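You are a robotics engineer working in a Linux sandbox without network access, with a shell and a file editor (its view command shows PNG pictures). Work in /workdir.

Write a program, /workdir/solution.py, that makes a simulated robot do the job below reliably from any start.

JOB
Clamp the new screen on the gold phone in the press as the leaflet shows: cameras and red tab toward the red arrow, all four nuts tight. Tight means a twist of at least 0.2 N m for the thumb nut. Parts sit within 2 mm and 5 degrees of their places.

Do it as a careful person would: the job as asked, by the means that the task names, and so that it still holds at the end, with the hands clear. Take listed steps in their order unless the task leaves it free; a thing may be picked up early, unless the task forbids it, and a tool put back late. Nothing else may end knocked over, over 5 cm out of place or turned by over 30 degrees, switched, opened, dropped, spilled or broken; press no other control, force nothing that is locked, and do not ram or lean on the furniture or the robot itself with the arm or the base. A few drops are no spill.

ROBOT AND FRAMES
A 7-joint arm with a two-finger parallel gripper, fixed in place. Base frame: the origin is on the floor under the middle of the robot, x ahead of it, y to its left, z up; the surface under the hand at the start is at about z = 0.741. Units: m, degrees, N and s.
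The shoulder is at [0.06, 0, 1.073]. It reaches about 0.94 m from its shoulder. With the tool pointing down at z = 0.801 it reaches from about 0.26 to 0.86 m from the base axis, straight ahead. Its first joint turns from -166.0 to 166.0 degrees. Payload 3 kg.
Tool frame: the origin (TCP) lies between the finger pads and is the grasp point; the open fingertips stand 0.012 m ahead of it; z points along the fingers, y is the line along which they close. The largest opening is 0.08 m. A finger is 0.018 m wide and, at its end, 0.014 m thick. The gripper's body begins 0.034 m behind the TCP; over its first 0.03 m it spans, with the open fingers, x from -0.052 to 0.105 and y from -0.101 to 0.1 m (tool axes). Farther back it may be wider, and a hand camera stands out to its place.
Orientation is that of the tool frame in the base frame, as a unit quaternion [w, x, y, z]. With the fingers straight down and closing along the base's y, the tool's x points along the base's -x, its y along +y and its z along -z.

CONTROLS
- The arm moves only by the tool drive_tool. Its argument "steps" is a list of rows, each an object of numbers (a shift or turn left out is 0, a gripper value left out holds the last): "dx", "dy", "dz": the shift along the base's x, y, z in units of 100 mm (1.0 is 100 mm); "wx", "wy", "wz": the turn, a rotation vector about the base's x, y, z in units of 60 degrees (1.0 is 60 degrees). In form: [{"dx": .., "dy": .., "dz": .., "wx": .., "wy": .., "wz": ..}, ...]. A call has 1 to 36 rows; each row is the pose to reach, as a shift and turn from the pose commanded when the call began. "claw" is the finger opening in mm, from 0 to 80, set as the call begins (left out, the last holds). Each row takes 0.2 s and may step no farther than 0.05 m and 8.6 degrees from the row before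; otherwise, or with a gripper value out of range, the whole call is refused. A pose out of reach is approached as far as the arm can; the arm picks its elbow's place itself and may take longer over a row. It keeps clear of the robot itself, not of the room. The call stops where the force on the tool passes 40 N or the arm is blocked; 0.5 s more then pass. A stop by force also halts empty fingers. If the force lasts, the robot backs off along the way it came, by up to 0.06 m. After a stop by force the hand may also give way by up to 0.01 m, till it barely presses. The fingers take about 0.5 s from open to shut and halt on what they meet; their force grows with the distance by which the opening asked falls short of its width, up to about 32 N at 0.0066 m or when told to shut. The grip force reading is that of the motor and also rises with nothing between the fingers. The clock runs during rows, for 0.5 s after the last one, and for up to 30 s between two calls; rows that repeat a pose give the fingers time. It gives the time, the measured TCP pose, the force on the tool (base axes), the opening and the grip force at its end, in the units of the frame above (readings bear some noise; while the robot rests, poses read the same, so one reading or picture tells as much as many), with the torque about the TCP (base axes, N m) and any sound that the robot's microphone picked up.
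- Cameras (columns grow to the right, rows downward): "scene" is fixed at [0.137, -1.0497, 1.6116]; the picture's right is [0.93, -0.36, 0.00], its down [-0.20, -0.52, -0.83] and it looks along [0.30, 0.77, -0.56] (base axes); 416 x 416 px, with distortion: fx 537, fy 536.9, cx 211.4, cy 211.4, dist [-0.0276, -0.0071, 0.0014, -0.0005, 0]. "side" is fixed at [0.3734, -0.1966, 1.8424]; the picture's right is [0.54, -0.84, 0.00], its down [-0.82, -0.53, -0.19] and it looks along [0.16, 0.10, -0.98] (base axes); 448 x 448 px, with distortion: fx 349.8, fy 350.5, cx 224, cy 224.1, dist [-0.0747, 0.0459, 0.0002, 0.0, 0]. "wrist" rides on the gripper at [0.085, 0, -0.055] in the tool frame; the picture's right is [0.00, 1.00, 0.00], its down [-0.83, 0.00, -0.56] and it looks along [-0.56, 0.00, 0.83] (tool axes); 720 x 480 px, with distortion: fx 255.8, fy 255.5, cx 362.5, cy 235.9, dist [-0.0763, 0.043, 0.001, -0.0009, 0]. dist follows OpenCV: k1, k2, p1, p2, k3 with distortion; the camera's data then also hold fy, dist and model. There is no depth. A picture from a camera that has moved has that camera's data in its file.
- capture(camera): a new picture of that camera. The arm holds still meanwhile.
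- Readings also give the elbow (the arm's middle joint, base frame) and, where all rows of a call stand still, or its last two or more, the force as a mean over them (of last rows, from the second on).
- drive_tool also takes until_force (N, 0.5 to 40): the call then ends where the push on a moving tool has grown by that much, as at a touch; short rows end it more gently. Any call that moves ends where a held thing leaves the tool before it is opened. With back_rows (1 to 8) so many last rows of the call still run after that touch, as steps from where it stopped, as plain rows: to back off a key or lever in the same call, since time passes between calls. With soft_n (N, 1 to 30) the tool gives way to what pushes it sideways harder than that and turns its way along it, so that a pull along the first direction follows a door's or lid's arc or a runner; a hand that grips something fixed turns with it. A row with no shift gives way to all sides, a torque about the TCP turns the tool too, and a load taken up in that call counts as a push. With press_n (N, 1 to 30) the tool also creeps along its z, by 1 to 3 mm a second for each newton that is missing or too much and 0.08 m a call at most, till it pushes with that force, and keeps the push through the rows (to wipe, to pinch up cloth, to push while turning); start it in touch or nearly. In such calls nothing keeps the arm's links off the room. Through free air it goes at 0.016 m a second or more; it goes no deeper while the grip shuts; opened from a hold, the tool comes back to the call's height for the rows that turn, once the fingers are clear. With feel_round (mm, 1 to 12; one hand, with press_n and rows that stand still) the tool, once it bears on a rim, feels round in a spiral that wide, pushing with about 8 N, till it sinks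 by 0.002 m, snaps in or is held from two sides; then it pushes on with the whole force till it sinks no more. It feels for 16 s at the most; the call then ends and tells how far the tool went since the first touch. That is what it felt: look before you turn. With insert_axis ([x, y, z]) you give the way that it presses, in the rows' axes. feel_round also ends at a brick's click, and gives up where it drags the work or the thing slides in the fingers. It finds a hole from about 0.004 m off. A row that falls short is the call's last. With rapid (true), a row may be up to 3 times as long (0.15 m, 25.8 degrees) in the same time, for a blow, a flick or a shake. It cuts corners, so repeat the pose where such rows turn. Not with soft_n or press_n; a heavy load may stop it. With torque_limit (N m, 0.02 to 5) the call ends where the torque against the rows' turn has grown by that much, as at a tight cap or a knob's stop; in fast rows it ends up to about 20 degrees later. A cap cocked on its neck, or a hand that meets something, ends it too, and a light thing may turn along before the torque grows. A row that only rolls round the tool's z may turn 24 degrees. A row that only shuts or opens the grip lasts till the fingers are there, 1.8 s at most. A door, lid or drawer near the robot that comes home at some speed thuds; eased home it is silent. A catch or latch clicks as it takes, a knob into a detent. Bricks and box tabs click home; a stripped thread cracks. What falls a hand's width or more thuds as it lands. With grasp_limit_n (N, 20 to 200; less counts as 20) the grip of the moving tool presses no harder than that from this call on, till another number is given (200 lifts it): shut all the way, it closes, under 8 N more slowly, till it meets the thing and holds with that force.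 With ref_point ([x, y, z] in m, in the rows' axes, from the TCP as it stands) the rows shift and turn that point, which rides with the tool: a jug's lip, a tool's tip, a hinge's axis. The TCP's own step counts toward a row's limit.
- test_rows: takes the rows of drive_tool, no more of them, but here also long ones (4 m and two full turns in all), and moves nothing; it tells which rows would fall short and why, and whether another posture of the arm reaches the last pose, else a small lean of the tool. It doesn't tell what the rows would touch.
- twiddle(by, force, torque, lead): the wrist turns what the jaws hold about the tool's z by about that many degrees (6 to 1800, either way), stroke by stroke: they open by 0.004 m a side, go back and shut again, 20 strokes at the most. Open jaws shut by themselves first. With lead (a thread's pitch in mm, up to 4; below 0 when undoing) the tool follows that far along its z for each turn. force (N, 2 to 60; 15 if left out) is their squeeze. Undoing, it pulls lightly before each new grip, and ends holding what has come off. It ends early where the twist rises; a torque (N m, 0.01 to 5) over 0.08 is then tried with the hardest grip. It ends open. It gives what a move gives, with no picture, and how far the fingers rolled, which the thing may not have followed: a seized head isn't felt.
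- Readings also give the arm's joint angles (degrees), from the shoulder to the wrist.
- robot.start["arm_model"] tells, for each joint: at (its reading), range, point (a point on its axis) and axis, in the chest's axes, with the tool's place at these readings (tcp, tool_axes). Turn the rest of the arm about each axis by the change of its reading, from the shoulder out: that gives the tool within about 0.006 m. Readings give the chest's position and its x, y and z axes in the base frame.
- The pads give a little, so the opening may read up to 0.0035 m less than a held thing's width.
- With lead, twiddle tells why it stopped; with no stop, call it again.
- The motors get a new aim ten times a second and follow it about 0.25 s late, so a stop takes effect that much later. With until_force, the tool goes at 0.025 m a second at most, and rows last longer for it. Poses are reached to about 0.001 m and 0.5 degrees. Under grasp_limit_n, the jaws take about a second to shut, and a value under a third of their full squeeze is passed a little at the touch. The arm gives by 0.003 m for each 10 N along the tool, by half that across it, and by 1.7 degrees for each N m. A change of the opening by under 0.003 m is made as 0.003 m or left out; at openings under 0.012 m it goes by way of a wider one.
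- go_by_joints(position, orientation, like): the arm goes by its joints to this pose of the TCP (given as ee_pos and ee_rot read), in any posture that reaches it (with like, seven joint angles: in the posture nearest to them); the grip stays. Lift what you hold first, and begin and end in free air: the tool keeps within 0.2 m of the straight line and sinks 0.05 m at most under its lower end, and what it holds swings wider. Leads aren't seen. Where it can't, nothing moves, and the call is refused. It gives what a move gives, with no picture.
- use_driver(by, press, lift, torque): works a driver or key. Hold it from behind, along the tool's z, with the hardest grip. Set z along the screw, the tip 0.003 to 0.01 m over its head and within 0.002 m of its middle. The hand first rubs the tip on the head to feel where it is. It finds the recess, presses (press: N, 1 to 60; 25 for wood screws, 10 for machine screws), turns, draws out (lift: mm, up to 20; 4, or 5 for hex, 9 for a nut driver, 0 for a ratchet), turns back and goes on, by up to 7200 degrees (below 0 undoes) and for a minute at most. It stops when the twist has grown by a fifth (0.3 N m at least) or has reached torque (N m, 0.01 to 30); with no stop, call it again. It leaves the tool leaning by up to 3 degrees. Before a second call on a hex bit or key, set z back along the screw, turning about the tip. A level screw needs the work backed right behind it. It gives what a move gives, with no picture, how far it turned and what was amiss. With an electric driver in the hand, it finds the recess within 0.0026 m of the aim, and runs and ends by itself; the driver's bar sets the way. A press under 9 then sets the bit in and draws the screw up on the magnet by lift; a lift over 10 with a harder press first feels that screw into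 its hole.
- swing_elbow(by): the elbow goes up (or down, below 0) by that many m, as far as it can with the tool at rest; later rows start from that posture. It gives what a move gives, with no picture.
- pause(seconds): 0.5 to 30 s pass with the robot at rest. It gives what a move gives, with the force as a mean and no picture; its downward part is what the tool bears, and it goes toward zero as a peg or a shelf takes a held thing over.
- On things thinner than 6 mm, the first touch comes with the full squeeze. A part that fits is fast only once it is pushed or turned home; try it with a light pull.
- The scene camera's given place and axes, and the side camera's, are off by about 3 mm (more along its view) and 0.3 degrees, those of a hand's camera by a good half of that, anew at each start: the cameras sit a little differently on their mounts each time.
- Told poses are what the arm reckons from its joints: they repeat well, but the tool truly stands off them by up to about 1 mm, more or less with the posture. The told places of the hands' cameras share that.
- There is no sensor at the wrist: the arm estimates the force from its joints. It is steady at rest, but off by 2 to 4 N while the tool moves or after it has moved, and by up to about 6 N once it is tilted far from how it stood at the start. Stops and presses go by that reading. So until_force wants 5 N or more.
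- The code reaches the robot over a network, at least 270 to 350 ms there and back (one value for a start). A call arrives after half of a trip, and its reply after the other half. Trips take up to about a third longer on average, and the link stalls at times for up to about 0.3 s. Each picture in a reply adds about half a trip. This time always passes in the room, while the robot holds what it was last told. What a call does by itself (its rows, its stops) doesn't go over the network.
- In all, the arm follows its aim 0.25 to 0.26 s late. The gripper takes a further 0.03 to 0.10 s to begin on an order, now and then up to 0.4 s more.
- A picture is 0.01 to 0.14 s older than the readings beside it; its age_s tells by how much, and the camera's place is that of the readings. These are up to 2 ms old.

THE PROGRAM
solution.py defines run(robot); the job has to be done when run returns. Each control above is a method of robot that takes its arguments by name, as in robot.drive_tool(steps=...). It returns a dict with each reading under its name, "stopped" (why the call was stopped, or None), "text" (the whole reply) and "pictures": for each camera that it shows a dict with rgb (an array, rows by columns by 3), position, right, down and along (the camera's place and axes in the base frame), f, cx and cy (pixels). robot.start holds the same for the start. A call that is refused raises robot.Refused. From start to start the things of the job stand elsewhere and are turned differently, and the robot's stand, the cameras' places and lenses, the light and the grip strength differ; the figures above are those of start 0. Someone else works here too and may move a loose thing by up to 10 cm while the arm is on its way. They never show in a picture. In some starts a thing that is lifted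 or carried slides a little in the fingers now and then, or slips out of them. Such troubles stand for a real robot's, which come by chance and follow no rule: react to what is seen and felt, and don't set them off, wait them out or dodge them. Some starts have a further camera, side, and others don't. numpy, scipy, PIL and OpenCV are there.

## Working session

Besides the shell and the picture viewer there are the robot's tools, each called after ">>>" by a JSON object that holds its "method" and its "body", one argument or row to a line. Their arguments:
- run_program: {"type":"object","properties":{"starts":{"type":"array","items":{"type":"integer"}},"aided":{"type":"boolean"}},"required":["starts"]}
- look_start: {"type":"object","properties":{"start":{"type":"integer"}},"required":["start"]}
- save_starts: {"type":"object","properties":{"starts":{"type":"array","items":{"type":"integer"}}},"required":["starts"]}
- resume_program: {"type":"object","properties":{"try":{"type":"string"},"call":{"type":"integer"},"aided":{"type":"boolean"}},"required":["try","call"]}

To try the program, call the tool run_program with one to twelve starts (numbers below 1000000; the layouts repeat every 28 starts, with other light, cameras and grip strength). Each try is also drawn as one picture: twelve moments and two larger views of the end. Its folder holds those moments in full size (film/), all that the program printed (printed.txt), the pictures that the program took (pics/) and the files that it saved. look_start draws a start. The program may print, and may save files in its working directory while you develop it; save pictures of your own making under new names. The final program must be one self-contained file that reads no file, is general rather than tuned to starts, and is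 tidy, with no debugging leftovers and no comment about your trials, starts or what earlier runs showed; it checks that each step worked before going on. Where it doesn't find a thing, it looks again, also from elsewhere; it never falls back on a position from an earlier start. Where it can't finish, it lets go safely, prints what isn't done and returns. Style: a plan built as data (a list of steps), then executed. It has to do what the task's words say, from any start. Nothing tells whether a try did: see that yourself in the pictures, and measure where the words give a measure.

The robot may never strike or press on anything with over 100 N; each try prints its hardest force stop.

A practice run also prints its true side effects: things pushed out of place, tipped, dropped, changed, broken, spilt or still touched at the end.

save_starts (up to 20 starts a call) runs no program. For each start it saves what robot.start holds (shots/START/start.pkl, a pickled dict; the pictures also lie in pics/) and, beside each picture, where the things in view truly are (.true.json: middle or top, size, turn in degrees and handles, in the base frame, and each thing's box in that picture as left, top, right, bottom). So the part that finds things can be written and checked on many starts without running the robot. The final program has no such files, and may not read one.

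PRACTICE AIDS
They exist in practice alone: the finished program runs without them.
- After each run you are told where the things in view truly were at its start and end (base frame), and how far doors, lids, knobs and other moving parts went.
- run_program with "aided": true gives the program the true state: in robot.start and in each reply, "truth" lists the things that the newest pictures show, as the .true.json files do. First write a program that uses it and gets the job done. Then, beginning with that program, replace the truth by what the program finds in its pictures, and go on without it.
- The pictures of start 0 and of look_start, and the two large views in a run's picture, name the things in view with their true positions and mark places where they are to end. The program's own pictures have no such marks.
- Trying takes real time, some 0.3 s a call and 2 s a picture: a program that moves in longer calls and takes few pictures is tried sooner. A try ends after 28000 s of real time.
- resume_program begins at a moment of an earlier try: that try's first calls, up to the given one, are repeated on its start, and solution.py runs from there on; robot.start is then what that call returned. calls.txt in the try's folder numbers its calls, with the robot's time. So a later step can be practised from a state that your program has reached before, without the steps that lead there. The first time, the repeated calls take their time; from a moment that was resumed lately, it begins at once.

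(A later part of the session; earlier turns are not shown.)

View /workdir/view/a.png

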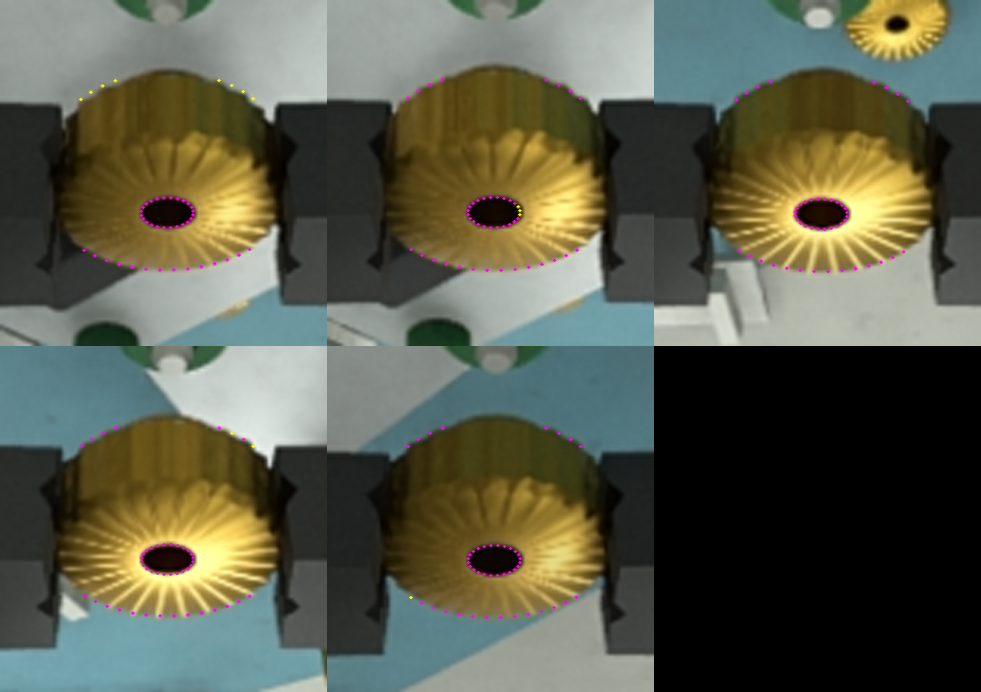

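```bash
cd /workdir && wc -l src/* && cat mk.sh && cat src/a_head.py src/b_shape.py
```

```text
   84 src/a_head.py
  214 src/b_shape.py
  306 src/c_vision.py
  207 src/d_arm.py
  250 src/e_bench.py
  338 src/f_job.py
   37 src/z_plan.py
 1436 total
#!/bin/sh
cat src/*.py "$@" > solution.py && python3 -c "import ast;ast.parse(open('solution.py').read())"
"""Clamp a new screen on the gold phone in the press, in the leaflet's order.

Lengths are in metres and angles in degrees. A pose is a 4 x 4 matrix. The frame of a part has
its origin in the middle of its underside, x along its length and z up. On the press base, the
phone and the screen, -x is the end with the arrow, the cameras and the red tab.
"""
import copy
import itertools
from contextlib import suppress
from dataclasses import dataclass
from typing import NamedTuple

import cv2
import numpy as np
from scipy import ndimage
from scipy.spatial import ConvexHull
from scipy.spatial.transform import Rotation

MM = 0.001
UP = np.array([0.0, 0.0, 1.0])


class Trouble(Exception):
    """A step did not work out."""


# ---------------------------------------------------------------------------------------------
# Poses
# ---------------------------------------------------------------------------------------------

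def pose(position=(0, 0, 0), turn=(0, 0, 0)):
    """The pose with this position and rotation vector."""
    result = np.eye(4)
    result[:3, :3] = Rotation.from_rotvec(turn, degrees=True).as_matrix()
    result[:3, 3] = position
    return result


def level(position, heading=0.0):
    return pose(position, (0, 0, heading))


def inverse(frame):
    return np.linalg.inv(frame)


def apply(frame, points):
    return np.asarray(points) @ frame[:3, :3].T + frame[:3, 3]


def shifted(frame, shift):
    return pose(shift) @ frame


def turn_between(first, second):
    """The rotation vector, in the outer frame's axes, that turns the first pose into the second."""
    return Rotation.from_matrix(second[:3, :3] @ first[:3, :3].T).as_rotvec(degrees=True)


def gap_between(first, second):
    return np.linalg.norm(second[:3, 3] - first[:3, 3])


def yaw_of(frame):
    return np.degrees(np.arctan2(frame[1, 0], frame[0, 0]))


def tilt_of(frame):
    return np.degrees(np.arccos(np.clip(frame[2, 2], -1, 1)))


def levelled(frame, height=0.0):
    """The pose made upright about the point at this height on its axis."""
    return level(apply(frame, height * UP) - height * UP, yaw_of(frame))


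def wrap(angle, period=360.0):
    return (angle + period / 2) % period - period / 2


def unit(vectors):
    return vectors / np.linalg.norm(vectors, axis=-1, keepdims=True)


# ---------------------------------------------------------------------------------------------
# Shapes of the parts
# ---------------------------------------------------------------------------------------------

# Mixes of red, green and blue that are higher inside a contour than outside it.
ANY = (0.0, 0.0, 0.0)
DARK = (-0.58, -0.58, -0.58)
LIGHT = (0.58, 0.58, 0.58)
BLUE = (-0.3, -0.7, 1.0)
YELLOW = (0.9, 0.0, -0.9)
GREEN = (-0.4, 1.0, -0.6)
RED = (1.0, -0.7, -0.3)


def oblong(length, width, radius=0.0, at=(0, 0)):
    """The corners of a rounded rectangle, counter-clockwise, in millimetres."""
    corners = []
    for quarter, sign in enumerate(((1, 1), (-1, 1), (-1, -1), (1, -1))):
        centre = np.multiply(sign, (length / 2 - radius, width / 2 - radius)) + at
        for angle in (quarter + np.linspace(0, 1, 6 if radius else 1)) * np.pi / 2:
            corners.append(centre + radius * np.array([np.cos(angle), np.sin(angle)]))
    return np.array(corners)


def circle(diameter, at=(0, 0), sides=24):
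    angles = np.arange(sides) * 2 * np.pi / sides
    return np.c_[np.cos(angles), np.sin(angles)] * diameter / 2 + at


class Shape:
    """Convex solids, with the edges along which a picture of them is measured."""

    def __init__(self, spacing=2.3):
        self.solids, self.corners, self.edges, self.spacing = [], [], [], spacing

    def solid(self, corners):
        corners = np.asarray(corners) * MM
        self.corners.append(corners)
        self.solids.append(np.unique(ConvexHull(corners).equations.round(8), axis=0))
        return self

    def line(self, start, end, colour, is_mark):
        length = np.linalg.norm(end - start)
        count = max(1, round(length / self.spacing))
        for share in (np.arange(count) + 0.5) / count:
            point = (start + share * (end - start)) * MM
            self.edges.append(np.r_[point, (end - start) / length, colour, is_mark])

    def contour(self, outline, height, colour, is_mark=True):
        """A level contour. A mark counts wherever it is seen, any other only as silhouette."""
        ring = np.c_[outline, np.full(len(outline), height)]
        for start, end in zip(ring, np.roll(ring, -1, axis=0)):
            self.line(start, end, colour, is_mark)
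        return self

    def prism(self, outline, bottom, top, colour=None):
        """An upright solid. With a colour, its silhouette is measured too."""
        self.solid([(x, y, z) for x, y in outline for z in (bottom, top)])
        if colour is not None:
            self.contour(outline, top, colour, False).contour(outline, bottom, colour, False)
            for corner in outline:
                self.line(np.r_[corner, bottom], np.r_[corner, top], colour, False)
        return self

    def depth(self, frame, origin, rays):
        """How far along each ray the shape at this pose is met; infinite where it is not."""
        origin, rays = apply(inverse(frame), origin), rays @ frame[:3, :3]
        nearest = np.full(len(rays), np.inf)
        for planes in self.solids:
            rate = rays @ planes[:, :3].T + 1e-12
            reach = -(planes[:, :3] @ origin + planes[:, 3]) / rate
            enter = np.where(rate < 0, reach, 0).max(axis=1)
            leave = np.where(rate > 0, reach, np.inf).min(axis=1)
            nearest = np.where(enter < leave, np.minimum(nearest, enter), nearest)
        return nearest


def hand_shape(opening):
    """The fingers and the gripper's body in the tool frame, drawn a little large."""
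    shape, half = Shape(), opening / MM / 2
    for side in (-1, 1):
        shape.solid([(x, side * (half + y), z) for x in (-11, 11)
                     for y, z in ((-1.5, 13), (15, 13), (-1.5, -10), (21, -10))])
        shape.solid([(x, side * (half + y), z) for x in (-13, 13)
                     for y, z in ((-1, -8), (19, -6), (-1, -36), (30, -36))])
    return shape.prism(oblong(44, 210), -100, -33)


FIRM, GENTLE = 200, 20          # limits of the grip force
SIGNS = np.array([(1, 1), (-1, -1), (-1, 1), (1, -1)])
POSTS = SIGNS * (56, 45)


def base_shape():
    shape = Shape().prism(oblong(180, 124, 7.5), 0, 15)
    shape.contour(oblong(180, 124, 7.5), 15, ANY, is_mark=False)
    shape.contour([(-87.5, 0), (-74, -13.6), (-74, 13.6)], 15, RED)
    for post in POSTS:
        shape.prism(circle(6, post, 12), 15, 76.5).contour(circle(10.6, post, 12), 17.7, LIGHT)
    return shape


def covered_base_shape():
    """The plate hides most of the base, so the posts over it are measured too."""
    shape = Shape().prism(oblong(180, 124, 7.5), 0, 15)
    shape.contour(oblong(180, 124, 7.5), 15, ANY, is_mark=False)
    for post in POSTS:
        shape.prism(circle(5.6, post, 12), 56, 76.3, ANY)
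    return shape


def mould_shape():
    shape = Shape().prism(oblong(135.2, 44), 1, 10.3, BLUE)
    for sign in SIGNS:
        shape.prism(oblong(23.2, 18.8, at=sign * (56, 25.1)), 1, 10.3, BLUE)
        shape.prism(oblong(23.2, 4.8, at=sign * (56, 32.1)), 1, 26.2, BLUE)
        shape.prism(oblong(4.8, 18.8, at=sign * (65.2, 25.1)), 1, 26.2, BLUE)
    for x in (-44, 44):
        shape.contour(circle(6.4, (x, 0), 16), 10.3, DARK)
    return shape


def phone_shape():
    shape = Shape().prism(oblong(124.2, 58.4, 7.7), 0, 7.5)
    shape.contour(oblong(124.2, 58.4, 7.7), 7.5, ANY, is_mark=False)
    for length, width, at in ((51.4, 38.3, (11.1, 0)), (16.4, 26.3, (-29.7, 7)),
                              (11.9, 20.3, (50.5, 0))):
        shape.contour(oblong(length, width, at=at), 7.5, LIGHT)
    for y in (2.4, -12.7):
        shape.contour(circle(8.5, (-49.4, y), 12), 7.5, DARK)
    return shape


def screen_shape():
    shape = Shape().prism(oblong(123.9, 57.6, 7.8), 0, 3)
    shape.contour(oblong(123.9, 57.6, 7.8), 3, ANY, is_mark=False)
    return shape.contour(oblong(14, 23.3, 3, (-53, 0)), 3, RED)


def pad_shape():
    return Shape().prism(oblong(123.4, 57.4, 8), 1.2, 9.4, YELLOW)


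def plate_shape():
    shape = Shape().prism(oblong(144, 116, 6), 0, 8).prism(oblong(60, 15.5, 2.5), 8, 26)
    shape.contour(oblong(144, 116, 6), 8, ANY, is_mark=False)
    for post in POSTS:
        shape.contour(circle(6.9, post, 16), 8, DARK)
    return shape


def buffer_shape():
    return Shape(1).prism(circle(17.7), 1.3, 15.5, GREEN).contour(circle(6.5, sides=16), 15.5, DARK)


def nut_shape():
    shape = Shape(1.5).prism(circle(26.9), 5.9, 14.4, YELLOW).prism(circle(16), 0, 6)
    return shape.contour(circle(6), 15.1, DARK)


def leaflet_shape():
    """The sheet, with the origin in the middle of its lower edge and z out of its face."""
    outline = oblong(420, 297, at=(0, 150))
    return Shape().prism(outline, -10, 0).contour(outline, 0, LIGHT)


@dataclass(frozen=True, eq=False)
class Kind:
    """What a part looks like and how it is handled. The lengths are in millimetres."""
    name: str
    shape: Shape
    period: int                 # the turn after which it is the same again; 0 for a round part
    hues: tuple                 # of the patch by which it is spotted; empty for a dark patch
    patch: tuple                # that patch's length, width and height over the underside
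    usual_share: float = 0.9    # of its edge points that agree with a right fit
    red_mark: tuple = ()
    grips: tuple = ()           # (x, y, z, heading, width)
    force: int = FIRM
    seat: float = 0             # the height of its underside in the press
    hover: float = 20           # how far over the seat it is lined up
    fall: float = 5             # from how far over the seat it is guided home when let go

    @property
    def turns(self):
        return [level((0, 0, 0), turn) for turn in range(0, 360, self.period or 15)]


def grips_across(height, width, step, headings=(0,)):
    return tuple((step * x, 0, height, heading, width) for x in range(-2, 3) for heading in headings)


BRACKET_GRIPS = tuple((65.2 * x, 17.5 * y, 26, 90, 4.8) for x, y in SIGNS)

COVERED_BASE = covered_base_shape()
LEAFLET = leaflet_shape()
WALL = Shape().prism(oblong(1400, 60, at=(0, 205)), 0, 500)
REST = Shape().prism(oblong(104, 46), -14, 0)
BASE = Kind("press base", base_shape(), 360, (), (180, 124, 15), red_mark=(-79, 0, 15))
MOULD = Kind("mould", mould_shape(), 180, (207, 240), (135, 69, 15), 0.8,
             grips=grips_across(13.5, 44, 12) + BRACKET_GRIPS, seat=15)
PHONE = Kind("phone", phone_shape(), 360, (33, 178), (121, 55, 7),
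             grips=grips_across(10, 58.4, 11, (0, 180)), seat=25.3)
SCREEN = Kind("screen", screen_shape(), 360, (), (124, 58, 3), red_mark=(-53, 0, 3),
              grips=grips_across(11, 57.6, 11, (0, 180)), force=GENTLE, seat=33.3)
PAD = Kind("pad", pad_shape(), 180, (18, 36), (123, 57, 8), 0.8,
           grips=grips_across(14, 57.4, 11), force=GENTLE, seat=36)
PLATE = Kind("plate", plate_shape(), 180, (), (60, 18, 20), 0.85,
             grips=grips_across(22, 15.5, 10) + ((0, 0, 22, 90, 60),), seat=46, hover=37, fall=24)
BUFFER = Kind("buffer", buffer_shape(), 0, (105, 170), (20, 18, 10), 0.8,
              grips=((0, 0, 15.5, 0, 17.7),), force=GENTLE, seat=54, hover=29, fall=18)
NUT = Kind("nut", nut_shape(), 0, (35, 65), (28, 27, 11), 0.75,
           grips=((0, 0, 15.5, 0, 26.9),), seat=75.5, hover=8, fall=1.2)
```

```bash
cd /workdir && cat src/c_vision.py
```

```text
# ---------------------------------------------------------------------------------------------
# Measuring poses in pictures
# ---------------------------------------------------------------------------------------------

class View:
    """A picture with its camera. The camera frame has x to the right, y down and z ahead."""

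    def __init__(self, picture):
        self.image = np.asarray(picture["rgb"], np.float32)
        self.told = pose(picture["position"])
        axes = np.c_[picture["right"], picture["down"], picture["along"]]
        self.told[:3, :3] = Rotation.from_matrix(axes).as_matrix()
        self.frame = self.told
        self.focal = np.array([picture["f"], picture.get("fy", picture["f"])])
        self.centre = np.array([picture["cx"], picture["cy"]])
        self.dist = np.r_[picture.get("dist", ()), np.zeros(5)][:5]
        self.blockers = []

    def pixels(self, local):
        """Where points given in the camera frame show."""
        depth = np.maximum(local[..., 2], 1e-4)
        x, y = np.clip(local[..., 0] / depth, -3, 3), np.clip(local[..., 1] / depth, -3, 3)
        k1, k2, p1, p2, k3 = self.dist
        square = x * x + y * y
        bounded = np.minimum(square, 2 * np.sum((self.centre / self.focal) ** 2))
        gain = 1 + bounded * (k1 + bounded * (k2 + bounded * k3))
        u = x * gain + 2 * p1 * x * y + p2 * (square + 2 * x * x)
        v = y * gain + 2 * p2 * x * y + p1 * (square + 2 * y * y)
        return np.stack([u, v], -1) * self.focal + self.centre

    def project(self, points):
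        return self.pixels(apply(inverse(self.frame), points))

    def rays(self, pixels):
        """The directions in which these pixels look."""
        plain = (np.reshape(pixels, (-1, 1, 2)) - self.centre) / self.focal
        local = cv2.undistortPoints(plain, np.eye(3), self.dist)[:, 0]
        return unit(np.c_[local, np.ones(len(local))]) @ self.frame[:3, :3].T

    def contains(self, pixels, margin=0):
        size = np.array(self.image.shape[1::-1])
        return ((pixels >= margin) & (pixels <= size - 1 - margin)).all(axis=-1)

    def sample(self, pixels):
        pixels = pixels.astype(np.float32)
        return cv2.remap(self.image, pixels[..., 0], pixels[..., 1], cv2.INTER_CUBIC,
                         borderMode=cv2.BORDER_REPLICATE)

    def hidden(self, points, blockers=()):
        """Which points lie behind the hand or behind one of the (shape, pose) blockers."""
        eye = self.frame[:3, 3]
        hidden = np.zeros(len(points), bool)
        for shape, frame in [*self.blockers, *blockers]:
            hidden |= shape.depth(frame, eye, points - eye) < 0.998
        return hidden

    def shows(self, points, blockers=()):
        return self.contains(self.project(points), 4) & ~self.hidden(points, blockers)


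def visible_edges(view, shape, frame, blockers):
    """The edge points that the view shows: own coordinates, pixels, outward normals, colours."""
    edges = np.asarray(shape.edges)
    points, along = apply(frame, edges[:, :3]), edges[:, 3:6] @ frame[:3, :3].T
    eye = view.frame[:3, 3]
    keep = view.contains(view.project(points), 6)
    keep[keep] = shape.depth(frame, eye, points[keep] - eye) > 0.994
    edges, points, along = edges[keep], points[keep], along[keep]
    rays, is_mark = points - eye, edges[:, 9] > 0
    across = unit(np.cross(rays, along)) * np.linalg.norm(rays, axis=1)[:, None] / view.focal[0]

    def free(offset):
        return np.isinf(shape.depth(frame, eye, rays + offset * across))

    one_side, other_side = free(0.03) & free(3), free(-0.03) & free(-3)
    keep = is_mark | (one_side != other_side)
    across[~is_mark & other_side] *= -1
    for offset in (-3, 3):
        keep &= ~view.hidden(points + offset * across, blockers)
        keep &= ~is_mark | (shape.depth(frame, eye, rays + offset * across) > 0.96)
    points, along, across = points[keep], along[keep], across[keep]
    pixels = view.project(points)
    normals = unit(view.project(points + 1e-4 * along) - pixels)[:, ::-1] * (1, -1)
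    normals *= np.sign(np.sum(normals * (view.project(points + across) - pixels), 1))[:, None]
    return edges[keep, :3], pixels, normals, edges[keep, 6:9]


def match_edges(view, shape, frame, blockers, reach):
    """Find the shape's edges within reach pixels of where the pose puts them.

    Returns their own coordinates, the pixels found, the normals and weights (0 where none).
    """
    local, pixels, normals, colours = visible_edges(view, shape, frame, blockers)
    if not len(local):
        return local, pixels, normals, np.zeros(0)
    offsets = np.arange(-reach - 2.5, reach + 2.6, 0.5)
    lines = pixels[:, None] + offsets[:, None] * normals[:, None]
    along = normals[:, None, ::-1] * (1, -1)
    profiles = sum(view.sample(lines + step * along) for step in (-1, 0, 1)) / 3
    slopes = -2 * ndimage.gaussian_filter1d(profiles, 1.4, axis=1, order=1, mode="nearest")
    strength = np.where(colours.any(axis=1)[:, None], np.einsum("nkc,nc->nk", slopes, colours),
                        np.linalg.norm(slopes, axis=2))
    peaks = (strength > np.roll(strength, 1, 1)) & (strength >= np.roll(strength, -1, 1))
    peaks &= np.abs(offsets) <= reach
    score = peaks * np.sqrt(np.maximum(strength, 0)) * np.exp(-0.7 * (offsets / reach) ** 2)
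    best, rows = np.clip(score.argmax(axis=1), 1, len(offsets) - 2), np.arange(len(local))
    before, top, after = (strength[rows, best + step] for step in (-1, 0, 1))
    found = offsets[best] + 0.25 * (before - after) / np.minimum(before - 2 * top + after, -1e-6)
    weights = np.clip((top - 2.5) / 8, 0, 1) * (score.max(axis=1) > 0)
    return local, pixels + np.clip(found, -reach, reach)[:, None] * normals, normals, weights


def solve(errors, weights, spread, values, scale):
    """Robust least squares; the values are drawn toward zero with the given spreads."""
    for _ in range(4):
        now = errors(values)
        slopes = np.array([errors(values + 1e-3 * step) - now for step in np.eye(len(values))]).T
        slopes *= 1e3
        trust = weights / (1 + (now / scale) ** 2) ** 2
        normal = slopes.T @ (slopes * trust[:, None]) + np.diag(1 / spread ** 2)
        values = values - np.linalg.solve(normal, slopes.T @ (trust * now) + values / spread ** 2)
    return values


def nudge(values):
    """The small motion given as three millimetres and three degrees."""
    return pose(values[:3] * MM, values[3:6])


class Fit(NamedTuple):
    frame: np.ndarray
    share: float = 0.0          # of the visible edge points, those that agree with the pose
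    count: int = 0
    correction: np.ndarray = np.eye(4)

    def suits(self, kind):
        return self.share > kind.usual_share - 0.27 and self.count > 20


def fit(views, shape, guess, spread, blockers=(), reaches=(8, 5, 3, 2), start=0.0):
    """Fit a pose near the guess. The spread tells how far it may be off, along and about its axes.

    With six more spreads, a correction of the camera's place on the hand is fitted as well.
    """
    spread, calibrating = np.asarray(spread, float), len(spread) > 6
    values, views = start * spread, [copy.copy(view) for view in views]
    for reach in reaches:
        matches = [match_edges(view, shape, guess @ nudge(values), blockers, reach)
                   for view in views]
        weights = np.concatenate([match[3] for match in matches] + [[]])
        if np.count_nonzero(weights) < 12:
            return Fit(guess)

        def errors(trial):
            parts = []
            for view, (local, found, normals, _) in zip(views, matches):
                camera = view.told @ nudge(trial[6:]) if calibrating else view.frame
                pixels = view.pixels(apply(inverse(camera) @ guess @ nudge(trial), local))
                parts.append(np.sum((pixels - found) * normals, axis=1))
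            return np.concatenate(parts)

        values = solve(errors, weights, spread, values, max(0.6, reach / 3))
        for view in views if calibrating else ():
            view.frame = view.told @ nudge(values[6:])
    agree = (np.abs(errors(values)) < 0.8) & (weights > 0)
    correction = nudge(values[6:]) if calibrating else np.eye(4)
    return Fit(guess @ nudge(values), agree.mean(), agree.sum(), correction)


def best_fit(views, shape, guess, spread, blockers=(), enough=0.88):
    """A fit can lock onto a neighbouring edge, so a poor one is tried again from all round."""
    best = fit(views, shape, guess, spread, blockers, (4, 3, 2))
    axes = np.eye(len(spread))[np.flatnonzero(np.asarray(spread[:6]) > 1.5)]
    for start in [0.0, *(sign * axis for axis in axes for sign in (0.8, -0.8))]:
        if best.share >= enough:
            break
        best = max(best, fit(views, shape, guess, spread, blockers, start=start),
                   key=lambda result: result.share * result.count)
    return best


# ---------------------------------------------------------------------------------------------
# Finding parts in pictures
# ---------------------------------------------------------------------------------------------

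def patches(view, hues):
    """The outlines of the patches with these hues, or of the dark ones, at several thresholds."""
    smooth = cv2.GaussianBlur(view.image / 255, (0, 0), 0.7)
    hue, saturation, value = cv2.split(cv2.cvtColor(smooth, cv2.COLOR_RGB2HSV))
    if hues:
        masks = [(hue > hues[0]) & (hue < hues[1]) & (saturation > least)
                 for least in (0.4, 0.25, 0.14)]
        masks = [ndimage.binary_closing(mask, iterations=2) for mask in masks]
    else:
        masks = [ndimage.binary_opening(value < share * np.median(value))
                 for share in (0.38, 0.48, 0.58, 0.7, 0.85)]
    for mask in masks:
        outlines, _ = cv2.findContours(mask.astype(np.uint8), cv2.RETR_LIST, cv2.CHAIN_APPROX_NONE)
        yield from (cv2.convexHull(outline) for outline in outlines if len(outline) > 16)


def guesses(view, kind, heights):
    """Level poses, at these heights, at which a patch of the kind's colour and size shows."""
    eye, room, found = view.frame[:3, 3], 12 + 2 * kind.patch[2], []
    for outline, height in itertools.product(patches(view, kind.hues), heights):
        rays = view.rays(outline)
        if rays[:, 2].max() > -0.4 or height > eye[2] - 0.06:
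            continue
        points = eye + rays * (height + kind.patch[2] * MM - eye[2]) / rays[:, 2:]
        middle, size, angle = cv2.minAreaRect((points[:, :2] / MM).astype(np.float32))
        excess = np.sort(size)[::-1] - kind.patch[:2]
        guess = level([*np.multiply(middle, MM), height], angle + 90 * (size[1] > size[0]))
        if (excess > -5 - 0.1 * np.array(kind.patch[:2])).all() and (excess < room).all():
            if all(gap_between(guess, other) > 3 * MM for other in found):
                found.append(guess)
    return found


def marked(views, kind, frame):
    """Whether the red mark, if the kind has one, shows where this pose puts it."""
    if not kind.red_mark:
        return True
    points = apply(frame, (kind.red_mark + np.outer((-7, 0, 7), (0, 1, 0))) * MM)
    colours = [colour for view in views
               for colour in view.sample(view.project(points)[None])[0, view.shows(points)]]
    return any(red - green > 0.1 * red + 8 + 2 * abs(green - blue) for red, green, blue in colours)


def leeway(kind, shift, rise, tilt, turn):
    """The spread of a fit for this kind; a round part has no heading."""
    return [shift, shift, rise, tilt, tilt, turn if kind.period else 0.01]


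def find(views, kind, heights, blockers=(), plausible=lambda frame: True):
    """The fits for every place where a part of this kind shows in the views, the best first."""
    found = []

    def is_new(frame):
        return all(gap_between(frame, other.frame) > 0.7 * kind.patch[1] * MM for other in found)

    for view in views:
        for guess in filter(plausible, guesses(view, kind, heights)):
            middle = apply(guess, [[0, 0, kind.patch[2] * MM]])
            if not is_new(guess) or view.hidden(middle, blockers)[0]:
                continue
            spread = leeway(kind, 10, 8 if kind.period else 1, 0.3, 10)
            options = [fit([view], kind.shape, guess @ level((0, 0, 0), turn), spread, blockers)
                       for turn in ((0, 180) if kind.period == 360 else (0,))]
            options = [option for option in options
                       if option.share > 0.45 and marked([view], kind, option.frame)]
            if options:
                frame = max(options, key=lambda option: option.share).frame
                near = sorted((other for other in views if other.shows(middle, blockers)[0]),
                              key=lambda other: gap_between(other.frame, frame))[:4]
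                result = best_fit(near, kind.shape, frame, leeway(kind, 4, 4, 1, 2), blockers,
                                  kind.usual_share - 0.05)
                if result.suits(kind) and is_new(result.frame) and plausible(result.frame):
                    found.append(result)
    return sorted(found, key=lambda result: -result.share)


def tracked_points(first, second):
    """The places of the corners that can be followed from one view into the other."""
    before, after = (cv2.cvtColor(view.image.astype(np.uint8), cv2.COLOR_RGB2GRAY)
                     for view in (first, second))
    corners = cv2.goodFeaturesToTrack(before, 1200, 0.005, 4)
    if corners is None:
        return np.zeros((0, 3))
    rays = first.rays(corners)
    ends = np.array(second.project(first.frame[:3, 3] + 0.4 * rays)[:, None], np.float32, order="C")
    ends, status, _ = cv2.calcOpticalFlowPyrLK(before, after, corners, ends, winSize=(13, 13),
                                               maxLevel=2, flags=cv2.OPTFLOW_USE_INITIAL_FLOW)
    others = second.rays(ends)
    normals = np.cross(rays, others)
    baseline = second.frame[:3, 3] - first.frame[:3, 3]
    ranges = np.sum(np.cross(baseline, others) * normals, 1) / (np.sum(normals ** 2, 1) + 1e-12)
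    points = first.frame[:3, 3] + ranges[:, None] * rays
    misses = np.linalg.norm(second.project(points) - ends[:, 0], axis=1)
    return points[(status[:, 0] > 0) & (misses < 0.8) & (ranges > 0.15) & (ranges < 0.8)]


def find_leaflet(views, base):
    """The leaflet's pose, or None: its print gives its plane, its edges the place in that plane."""
    points = tracked_points(*views) - base[:3, 3]
    points = points[(points[:, 2] > 0.015) & (points[:, 2] < 0.3)
                    & (np.linalg.norm(points[:, :2], axis=1) < 0.5)]
    if len(points) < 40:
        return None
    trios = points[np.random.default_rng(0).integers(len(points), size=(600, 3))]
    normals = unit(np.cross(trios[:, 1] - trios[:, 0], trios[:, 2] - trios[:, 0]) + 1e-12)
    on_plane = np.abs(normals @ points.T - np.sum(normals * trios[:, 0], 1)[:, None]) < 4 * MM
    points = points[on_plane[np.argmax(on_plane.sum(axis=1) * (np.abs(normals[:, 2]) < 0.75))]]
    middle = np.median(points, axis=0)
    normal = np.linalg.svd(points - points.mean(axis=0), full_matrices=False)[2][2]
    normal *= np.sign(normal[2])
    across = unit(np.cross(UP, normal))
    slope = np.cross(normal, across)
    sheet = pose(base[:3, 3] + middle - slope * middle[2] / max(slope[2], 0.1))
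    sheet[:3, :3] = np.c_[across, slope, normal]
    sheet = sheet @ pose((0, 0, normal @ (points.mean(axis=0) - middle)))
    fits = [fit(views, LEAFLET, sheet @ pose((offset, 0, 0)), [15, 5, 4, 1, 1, 0.3])
            for offset in np.arange(-0.12, 0.121, 0.02)]
    best = max(fits, key=lambda result: result.count)
    return best.frame if best.share > 0.65 else None
```

```bash
cd /workdir && cat src/d_arm.py src/e_bench.py
```

```text
# ---------------------------------------------------------------------------------------------
# The arm
# ---------------------------------------------------------------------------------------------

SHOULDER = np.array([0.06, 0.0, 1.073])
DOWN = pose(turn=(0, 180, 0))
FULL_STRETCH = 0.712        # from the shoulder to the wrist, with a little to spare
MIDDLE_TWIST = 45           # the hand's heading against the arm's, with the last joint centred


def azimuth(point):
    return np.degrees(np.arctan2(point[1] - SHOULDER[1], point[0] - SHOULDER[0]))


def radius(point):
    return np.hypot(point[0] - SHOULDER[0], point[1] - SHOULDER[1])


def polar(angle, distance, height):
    return apply(level([*SHOULDER[:2], height], angle), [distance, 0, 0])


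def hand(position, heading, lean=0.0, roll=0.0):
    """A downward tool pose. The camera looks along the heading; a lean swings the tips that way."""
    return level(position, heading) @ pose(turn=(0, -lean, 0)) @ pose(turn=(roll, 0, 0)) @ DOWN


def twist(tool):
    """How far the last joint is from the middle of its range."""
    return wrap(yaw_of(tool @ DOWN) - azimuth(tool[:3, 3]) - MIDDLE_TWIST)


def stretch(tool):
    """The distance from the shoulder to the wrist at this tool pose."""
    offset = apply(inverse(tool), SHOULDER) + (0, 0, 0.207)
    return np.hypot(np.hypot(offset[0], offset[1]) - 0.088, offset[2])


def in_reach(tool):
    return stretch(tool) < FULL_STRETCH and radius(tool[:3, 3]) > 0.24 and abs(twist(tool)) < 150


def route(start, goal, step):
    """Poses that lead round the shoulder to the goal, turning the way that the wrist can."""
    def numbers(tool):
        point, upright = tool[:3, 3], tool @ DOWN
        _, pitch, roll = Rotation.from_matrix(upright[:3, :3]).as_euler("ZYX", degrees=True)
        return np.array([azimuth(point), radius(point), point[2], twist(tool), -pitch, roll])

    first, change = numbers(start), numbers(goal) - numbers(start)
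    arc = np.radians(change[0]) * (first[1] + max(change[1], 0))
    turn = np.hypot(abs(change[0] + change[3]) + abs(change[5]), change[4])
    count = int(max(1, np.ceil(np.hypot(arc, np.hypot(*change[1:3])) / step), np.ceil(turn / 8)))
    states = first + np.outer(np.arange(1, count + 1) / count, change)
    return [hand(polar(*state[:3]), state[0] + state[3] + MIDDLE_TWIST, *state[4:])
            for state in states]


class Arm:
    """Moves are made from the measured pose, so that errors do not add up."""

    def __init__(self, robot):
        self.robot = robot
        self.note(robot.start)
        self.mount = inverse(self.tool) @ View(robot.start["pictures"]["wrist"]).told
        self.correction = np.eye(4)

    def note(self, reply):
        w, x, y, z = reply["ee_rot"]
        self.tool = pose(reply["ee_pos"], Rotation.from_quat([x, y, z, w]).as_rotvec(degrees=True))
        self.opening, self.stopped = reply["opening"], reply["stopped"]
        self.swivel = reply["joint angles"][2]

    def follow(self, poses, **options):
        rows = []
        for frame in poses:
            shift, turn = frame[:3, 3] - self.tool[:3, 3], turn_between(self.tool, frame)
            values = map(float, np.r_[shift / 0.1, turn / 60])
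            rows.append(dict(zip(("dx", "dy", "dz", "wx", "wy", "wz"), values)))
        self.note(self.robot.drive_tool(steps=rows, **options))

    def move(self, goal, step=0.04, **options):
        """Go to the goal through free air."""
        for _ in range(5):
            poses = route(self.tool, goal, step)
            self.follow((poses + poses[-1:])[:20], **options)
            if self.stopped:
                raise Trouble(f"the arm was stopped ({self.stopped})")
            turn = np.linalg.norm(turn_between(self.tool, goal))
            if gap_between(self.tool, goal) < 2 * MM and turn < 1.5:
                return
        raise Trouble("the arm does not reach a pose")

    def lift(self, height, step=0.02):
        self.move(shifted(self.tool, height * UP), step)

    def creep(self, goal, force, step=2 * MM):
        """Go down onto the goal, slowly, until something pushes back. Returns whether it did."""
        height = self.tool[2, 3] - goal[2, 3]
        heights = np.linspace(height, 0, int(np.clip(abs(height) / step, 2, 36)) + 1)[1:]
        self.follow([shifted(goal, height * UP) for height in heights], until_force=force)
        return bool(self.stopped)

    def feel_in(self, force):
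        """Feel round for the way in, from a touch on a rim, and push on."""
        self.follow([self.tool] * 3, press_n=force, feel_round=3, insert_axis=[0, 0, -1])

    def raise_elbow(self):
        """The elbow drifts sideways as the hand turns; upright it is clear of everything."""
        if abs(self.swivel) > 30:
            self.note(self.robot.swing_elbow(by=0.3))

    def open(self, width):
        self.follow([self.tool], claw=min(80.0, width / MM))

    def shut(self, force):
        self.follow([self.tool], claw=0, grasp_limit_n=force)

    def twiddle(self, angle, pitch, torque):
        """Screw down by the angle, or until the twist reaches the torque. Returns whether it did."""
        for _ in range(5):
            reply = self.robot.twiddle(by=float(angle), force=25, torque=torque, lead=pitch)
            self.note(reply)
            angle -= reply["fingers rolled"]
            if self.stopped or angle < 30:
                break
        return "rose to the torque" in (self.stopped or "")

    def look(self):
        """A wrist picture. Its axes are told more finely than those of the tool."""
        view = View(self.robot.capture(camera="wrist")["pictures"]["wrist"])
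        self.tool[:3, :3] = view.told[:3, :3] @ self.mount[:3, :3].T
        view.told = self.tool @ self.mount
        view.frame = view.told @ self.correction
        view.blockers = [(hand_shape(self.opening), self.tool.copy())]
        return view


# ---------------------------------------------------------------------------------------------
# Room for the hand
# ---------------------------------------------------------------------------------------------

def box_points(x, y, z, spacing=5):
    """Points on the faces of a box, whose spans are given in millimetres."""
    axes = [np.linspace(*span, int(np.ceil(np.ptp(span) / spacing)) + 1) for span in (x, y, z)]
    points = np.stack(np.meshgrid(*axes), -1).reshape(-1, 3)
    return points[((points == points.min(0)) | (points == points.max(0))).any(axis=1)] * MM


BODY_POINTS = np.vstack([
    box_points((-22, 22), (-101, 101), (-60, -30)), box_points((-28, 28), (-101, 101), (-115, -60)),
    box_points((-56, -28), (-15, 15), (-84, -43)), box_points((28, 85), (-8, 8), (-100, -66)),
    box_points((74, 100), (-15, 15), (-85, -45)), box_points((100, 113), (-15, 15), (-80, -53)),
    box_points((-47, 47), (-90, 47), (-210, -112), spacing=15)])
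FINGER_POINTS = np.vstack([
    box_points((-9, 9), (0, 15), (-2, 12), 4), box_points((-10, 10), (0, 20), (-14, -2)),
    box_points((-11.5, 11.5), (0, 28), (-34, -14))])


def hand_points(opening):
    finger = FINGER_POINTS + (0, opening / 2, 0)
    return np.vstack([BODY_POINTS, finger, finger * (1, -1, 1)])


def shape_points(shape):
    corners = np.vstack(shape.corners) / MM
    return box_points(*zip(corners.min(axis=0), corners.max(axis=0)))


class Relief:
    """The heights of some (shape, pose) things seen from above, grown sideways by some margins."""
    CELL = 2 * MM

    def __init__(self, things, floor, margins=(3, 6, 10, 16)):
        outlines = [apply(frame, np.vstack(shape.corners))[:, :2] for shape, frame in things]
        self.origin = np.vstack(outlines).min(axis=0) - 0.03
        heights = np.full(self.cells(np.vstack(outlines).max(axis=0) + 0.03), floor, np.float32)
        sky = 500 * UP
        for (shape, frame), outline in zip(things, outlines):
            low, high = self.cells(outline.min(axis=0)), self.cells(outline.max(axis=0))
            cells = np.mgrid[low[0]:high[0] + 1, low[1]:high[1] + 1].reshape(2, -1)
            ground = np.c_[self.origin + cells.T * self.CELL, np.full(cells.shape[1], floor)]
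            tops = sky[2] + (floor - sky[2]) * shape.depth(frame, sky, ground - sky)
            heights[tuple(cells)] = np.maximum(heights[tuple(cells)], tops)
        self.grown = {0: heights}
        for margin in margins:
            size = 2 * int(np.ceil(margin * MM / self.CELL)) + 1
            kernel = cv2.getStructuringElement(cv2.MORPH_ELLIPSE, (size, size))
            self.grown[margin] = cv2.dilate(heights, kernel)

    def cells(self, points):
        return np.rint((points[..., :2] - self.origin) / self.CELL).astype(int)

    def height(self, points, margin=0):
        heights = self.grown[margin]
        return heights[tuple(np.clip(self.cells(points), 0, np.array(heights.shape) - 1).T)]

    def room(self, points):
        """The widest margin with which the points can come straight down here; 0 if none."""
        widest = 0
        for margin in list(self.grown)[1:]:
            if (points[:, 2] < self.height(points, margin)).any():
                break
            widest = margin
        return widest


# ---------------------------------------------------------------------------------------------
# The bench: what lies where, and how to get at it
# ---------------------------------------------------------------------------------------------

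TABLE = 0.741               # roughly; the press base gives the true height
PARTS = {MOULD: 1, PAD: 1, PHONE: 1, SCREEN: 1, PLATE: 1, BUFFER: 4, NUT: 4}
LEVEL = 4                   # up to this tilt a part counts as lying flat
FINGER_GAP = 14 * MM        # how much wider than a part the fingers open

# Rounds of (turn from the base, radius, height over the table, twist, lean) to look from.
OUTLOOKS = [
    [(25, 0.37, 0.26, 0, 0), (0, 0.37, 0.26, 0, 0), (-25, 0.37, 0.26, 0, 0),
     (-22, 0.62, 0.26, 0, 5), (0, 0.62, 0.26, 0, 5), (22, 0.62, 0.26, 0, 5)],
    [(38, 0.5, 0.3, 0, -10), (12, 0.7, 0.29, 0, -10), (-12, 0.7, 0.29, 0, -10),
     (-38, 0.5, 0.3, 0, -10), (-12, 0.33, 0.28, 0, -15), (12, 0.33, 0.28, 0, -15)],
    [(15, 0.7, 0.28, 80, 0), (0, 0.45, 0.24, 80, 0), (0, 0.45, 0.24, -70, 0),
     (-15, 0.7, 0.28, -70, 0), (0, 0.7, 0.28, 170, -15)],
]


@dataclass(eq=False)
class Part:
    kind: Kind
    frame: np.ndarray


class Grasp(NamedTuple):
    cost: float
    frame: np.ndarray       # the part's pose, in the one of its equal turns that the grasp is for
    grip: np.ndarray        # the tool's pose in the part's frame
    width: float
    plain: bool             # upright and central enough to put the part into the press


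def strain(tool, points, relief):
    """How awkward a tool pose is; infinite where it is out of reach or there is no room."""
    room = relief.room(apply(tool, points)) if in_reach(tool) else 0
    if not room:
        return np.inf
    return 12 / room + (twist(tool) / 100) ** 4 + max(0, stretch(tool) - 0.69) / 0.02


def grasps(kind, frame, relief):
    """The ways to take a part at this pose, the best first."""
    itself, found = Relief([(kind.shape, np.eye(4))], -1, margins=(1,)), []
    for (x, y, z, heading, width), lean, roll in itertools.product(
            kind.grips, range(-32, 33, 8), (0,)):
        points = hand_points(width * MM + FINGER_GAP)
        grip = hand(np.array([x, y, z]) * MM, heading, lean, roll)
        grip[2, 3] += max(0, (z - 12) * MM - apply(grip, points[len(BODY_POINTS):])[:, 2].min())
        if not itself.room(apply(grip, points)):
            continue
        plain = y == 0 and abs(lean) <= (16 if kind.period else 0) and tilt_of(frame) < LEVEL
        for turn in kind.turns:
            cost = abs(x) / 12 + abs(lean) / 6 + abs(roll) + (width == 60)
            cost += strain(frame @ turn @ grip, points, relief)
            if cost < np.inf:
                found.append(Grasp(cost, frame @ turn, grip, width * MM, plain))
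    return sorted(found, key=lambda grasp: grasp.cost)


def easiest(frames, grip, width, relief):
    """Of these poses for a held part, the one that suits the hand best, as (strain, pose)."""
    points = hand_points(width + FINGER_GAP)
    return min(((strain(frame @ grip, points, relief), frame) for frame in frames),
               key=lambda option: option[0])


def seat_of(kind, post=None):
    """A part's place in the frame of the base."""
    return pose(np.r_[(0, 0) if post is None else POSTS[post], kind.seat] * MM)


class Bench:
    """Keeps track of the things on the bench, and moves the hand clear of them."""

    def __init__(self, robot):
        self.arm = Arm(robot)
        self.base = self.leaflet = None
        self.ground = None          # the outline of the place where the parts were found
        self.loose, self.rests = [], []
        self.fitted = {}            # (kind, post): pose in the frame of the base
        self.held = None            # a part whose frame is its pose in the tool frame
        self.held_width = 0.0
        self.taken_from = None      # where the held part lay

    @property
    def table(self):
        return TABLE if self.base is None else self.base[2, 3]

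    def press(self):
        return [(BASE.shape, self.base)] + [(kind.shape, self.base @ frame)
                                            for (kind, _), frame in self.fitted.items()]

    def fixtures(self):
        """The rests, the leaflet and the wall behind it."""
        if self.leaflet is None:
            return self.rests
        wall = level(self.leaflet[:3, 3], yaw_of(self.leaflet))
        return self.rests + [(LEAFLET, self.leaflet), (WALL, wall)]

    def things(self, without=None):
        return self.press() + self.fixtures() + [(part.kind.shape, part.frame)
                                                 for part in self.loose if part is not without]

    def relief(self, without=None):
        return Relief(self.things(without), self.table - 4 * MM)

    def travel(self, goal, opening=None):
        """Rise, go over whatever is on the way, and come down onto the goal."""
        arm, height = self.arm, self.table + 0.2
        if self.base is not None:
            points, relief = hand_points(max(arm.opening, opening or 0)), self.relief()
            if self.held:
                load = apply(self.held.frame, shape_points(self.held.kind.shape))
                points = np.vstack([points, load])
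            path = [apply(tool, points) - tool[2, 3] * UP
                    for tool in [arm.tool] + route(arm.tool, goal, 0.012)]
            height = 0.02 + max((relief.height(place, 16) - place[:, 2]).max() for place in path)
        if height > arm.tool[2, 3] + 3 * MM:
            arm.lift(height - arm.tool[2, 3])
        arm.raise_elbow()
        over = shifted(goal, max(0, height - goal[2, 3]) * UP)
        arm.move(over, 0.03 if self.held else 0.045,
                 **({} if opening is None else {"claw": min(80.0, opening / MM)}))
        if over[2, 3] > goal[2, 3]:
            arm.move(goal, 0.02)
        self.check_hold()

    def holds(self):
        return self.held is not None and -5 * MM < self.arm.opening - self.held_width < 4 * MM

    def check_hold(self):
        if self.held and not self.holds():
            raise Trouble(f"the {self.held.kind.name} is not in the fingers")

    def look_from(self, angle, distance, height, turn=0, lean=0):
        self.travel(hand(polar(angle, distance, self.table + height), angle + turn, lean),
                    None if self.held else 0.08)
        return self.look()

    def look(self):
        view = self.arm.look()
        if self.held:
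            view.blockers.append((self.held.kind.shape, self.arm.tool @ self.held.frame))
        return view

    def look_beside(self, tool, opening):
        """Look at what lies under a tool pose from another side, for its height to show."""
        relief, points = self.relief(), hand_points(opening)
        options = [shifted(tool, apply(level((0, 0, 0), yaw_of(tool @ DOWN)), offset))
                   for rise in (0.02, 0.05) for offset in ((-0.08, 0, rise), (0, 0.07, rise),
                                                           (0, -0.07, rise))]
        options = [option for option in options if strain(option, points, relief) < 4]
        self.travel((options + [shifted(tool, 0.06 * UP)])[0], opening)
        return self.look()

    def find_base(self):
        """Look round, from the hand's side outward, until the base shows."""
        start = azimuth((self.arm.tool if self.base is None else self.base)[:3, 3])
        angles = sorted({*range(-90, 91, 30), start}, key=lambda angle: abs(angle - start))
        for (distance, height, lean), angle in itertools.product(
                [(0.5, 0.29, 10), (0.62, 0.3, 0), (0.38, 0.26, 0)], angles):
            views = [self.look_from(angle, distance, height, lean=lean)]
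            if (PLATE, None) in self.fitted:
                seat = self.fitted[PLATE, None]
                found = [result.frame @ turn @ inverse(seat) for turn in PLATE.turns
                         for result in find(views, PLATE, [self.table + seat[2, 3]])]
                found = [frame for frame in found if marked(views, BASE, frame)]
            else:
                found = [result.frame for result in find(views, BASE, [self.table])]
            if found:
                self.base = level([*found[0][:2, 3], self.table], yaw_of(found[0]))
                return
        raise Trouble("the press base is nowhere to be seen")

    def calibrate(self):
        """Measure the base, and the camera's place on the hand, from all round."""
        angle, distance = azimuth(self.base[:3, 3]), min(radius(self.base[:3, 3]) - 0.03, 0.7)
        views = [self.look_from(angle, distance, 0.145, turn, lean)
                 for turn, lean in ((-80, 0), (-80, 20), (0, 0), (0, -20), (80, 0))]
        result = best_fit(views, BASE.shape, self.base,
                          [5, 5, 3, 0.02, 0.02, 2, 3, 3, 3, 0.3, 0.3, 0.3])
        if result.share < 0.82 or not marked(views, BASE, result.frame):
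            raise Trouble("the pictures of the base do not agree")
        self.base, self.arm.correction = result.frame, result.correction

    def find_leaflet(self):
        """The leaflet stands close behind the press, so the hand has to know it to keep off it."""
        for turn, distance, lean in ((0, 0.58, 35), (0, 0.5, 25), (12, 0.6, 35), (-12, 0.6, 35)):
            angle = azimuth(self.base[:3, 3]) + turn
            views = [self.look_from(angle + side, distance, 0.26, -side, lean) for side in (2, -2)]
            self.leaflet = find_leaflet(views, self.base)
            if self.leaflet is not None:
                return
        raise Trouble("the leaflet is nowhere to be seen")

    def missing(self, kind):
        return (PARTS[kind] - sum(fitted is kind for fitted, _ in self.fitted)
                - sum(part.kind is kind for part in [*self.loose, self.held] if part))

    def find_parts(self):
        """Find all the parts that are not in the press yet."""
        views, loose = [], []
        for outlooks in OUTLOOKS:
            views += [self.look_from(azimuth(self.base[:3, 3]) + turn, *rest)
                      for turn, *rest in outlooks]
            self.loose = loose
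            for kind in PARTS:
                self.spot(views[::-1], kind)
            if not any(self.missing(kind) for kind in PARTS):
                break
        if self.ground is None:
            places = [self.base] + [part.frame for part in self.loose]
            self.ground = cv2.convexHull(np.float32([frame[:2, 3] / MM for frame in places]))

    def spot(self, views, kind):
        """Add what is missing of this kind: on its rest, on the table or, if fallen, on the press."""
        rest = self.table + 14 * MM
        layers = [self.table + (layer.seat + (layer is MOULD) * 10) * MM
                  for layer in (MOULD, PHONE, SCREEN, PLATE, BUFFER)]
        for heights in ([rest] * (kind in (PHONE, SCREEN)) + [self.table], layers):
            if not self.missing(kind):
                return
            relief = self.relief()

            def plausible(frame):
                under = np.maximum(relief.height(frame[:3, 3]), self.table)
                return (gap_between(frame, self.base) < 0.62 and radius(frame[:3, 3]) > 0.24
                        and -5 * MM < frame[2, 3] - under < (20 if kind.period else 5) * MM)

            for result in find(views, kind, heights, self.things(), plausible)[:self.missing(kind)]:
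                frame = result.frame
                if kind in (PHONE, SCREEN) and abs(frame[2, 3] - rest) < 6 * MM:
                    self.rests = self.rests + [(REST, level([*frame[:2, 3], rest], yaw_of(frame)))]
                    frame[2, 3] = rest
                elif abs(frame[2, 3] - self.table) < 5 * MM and tilt_of(frame) < 4:
                    frame = level([*frame[:2, 3], self.table], yaw_of(frame))
                self.loose.append(Part(kind, frame))

    def measure_base(self, views, shift=2, turn=0.3):
        """Correct the pose of the base from close by."""
        shape = COVERED_BASE if (PLATE, None) in self.fitted else BASE.shape
        result = best_fit(views, shape, self.base, [shift, shift, 0.05, 0.02, 0.02, turn],
                          self.things()[1:], 0.8)
        if result.share < 0.55 or result.count < 20:
            raise Trouble("the base is not where it was")
        self.base = result.frame
```

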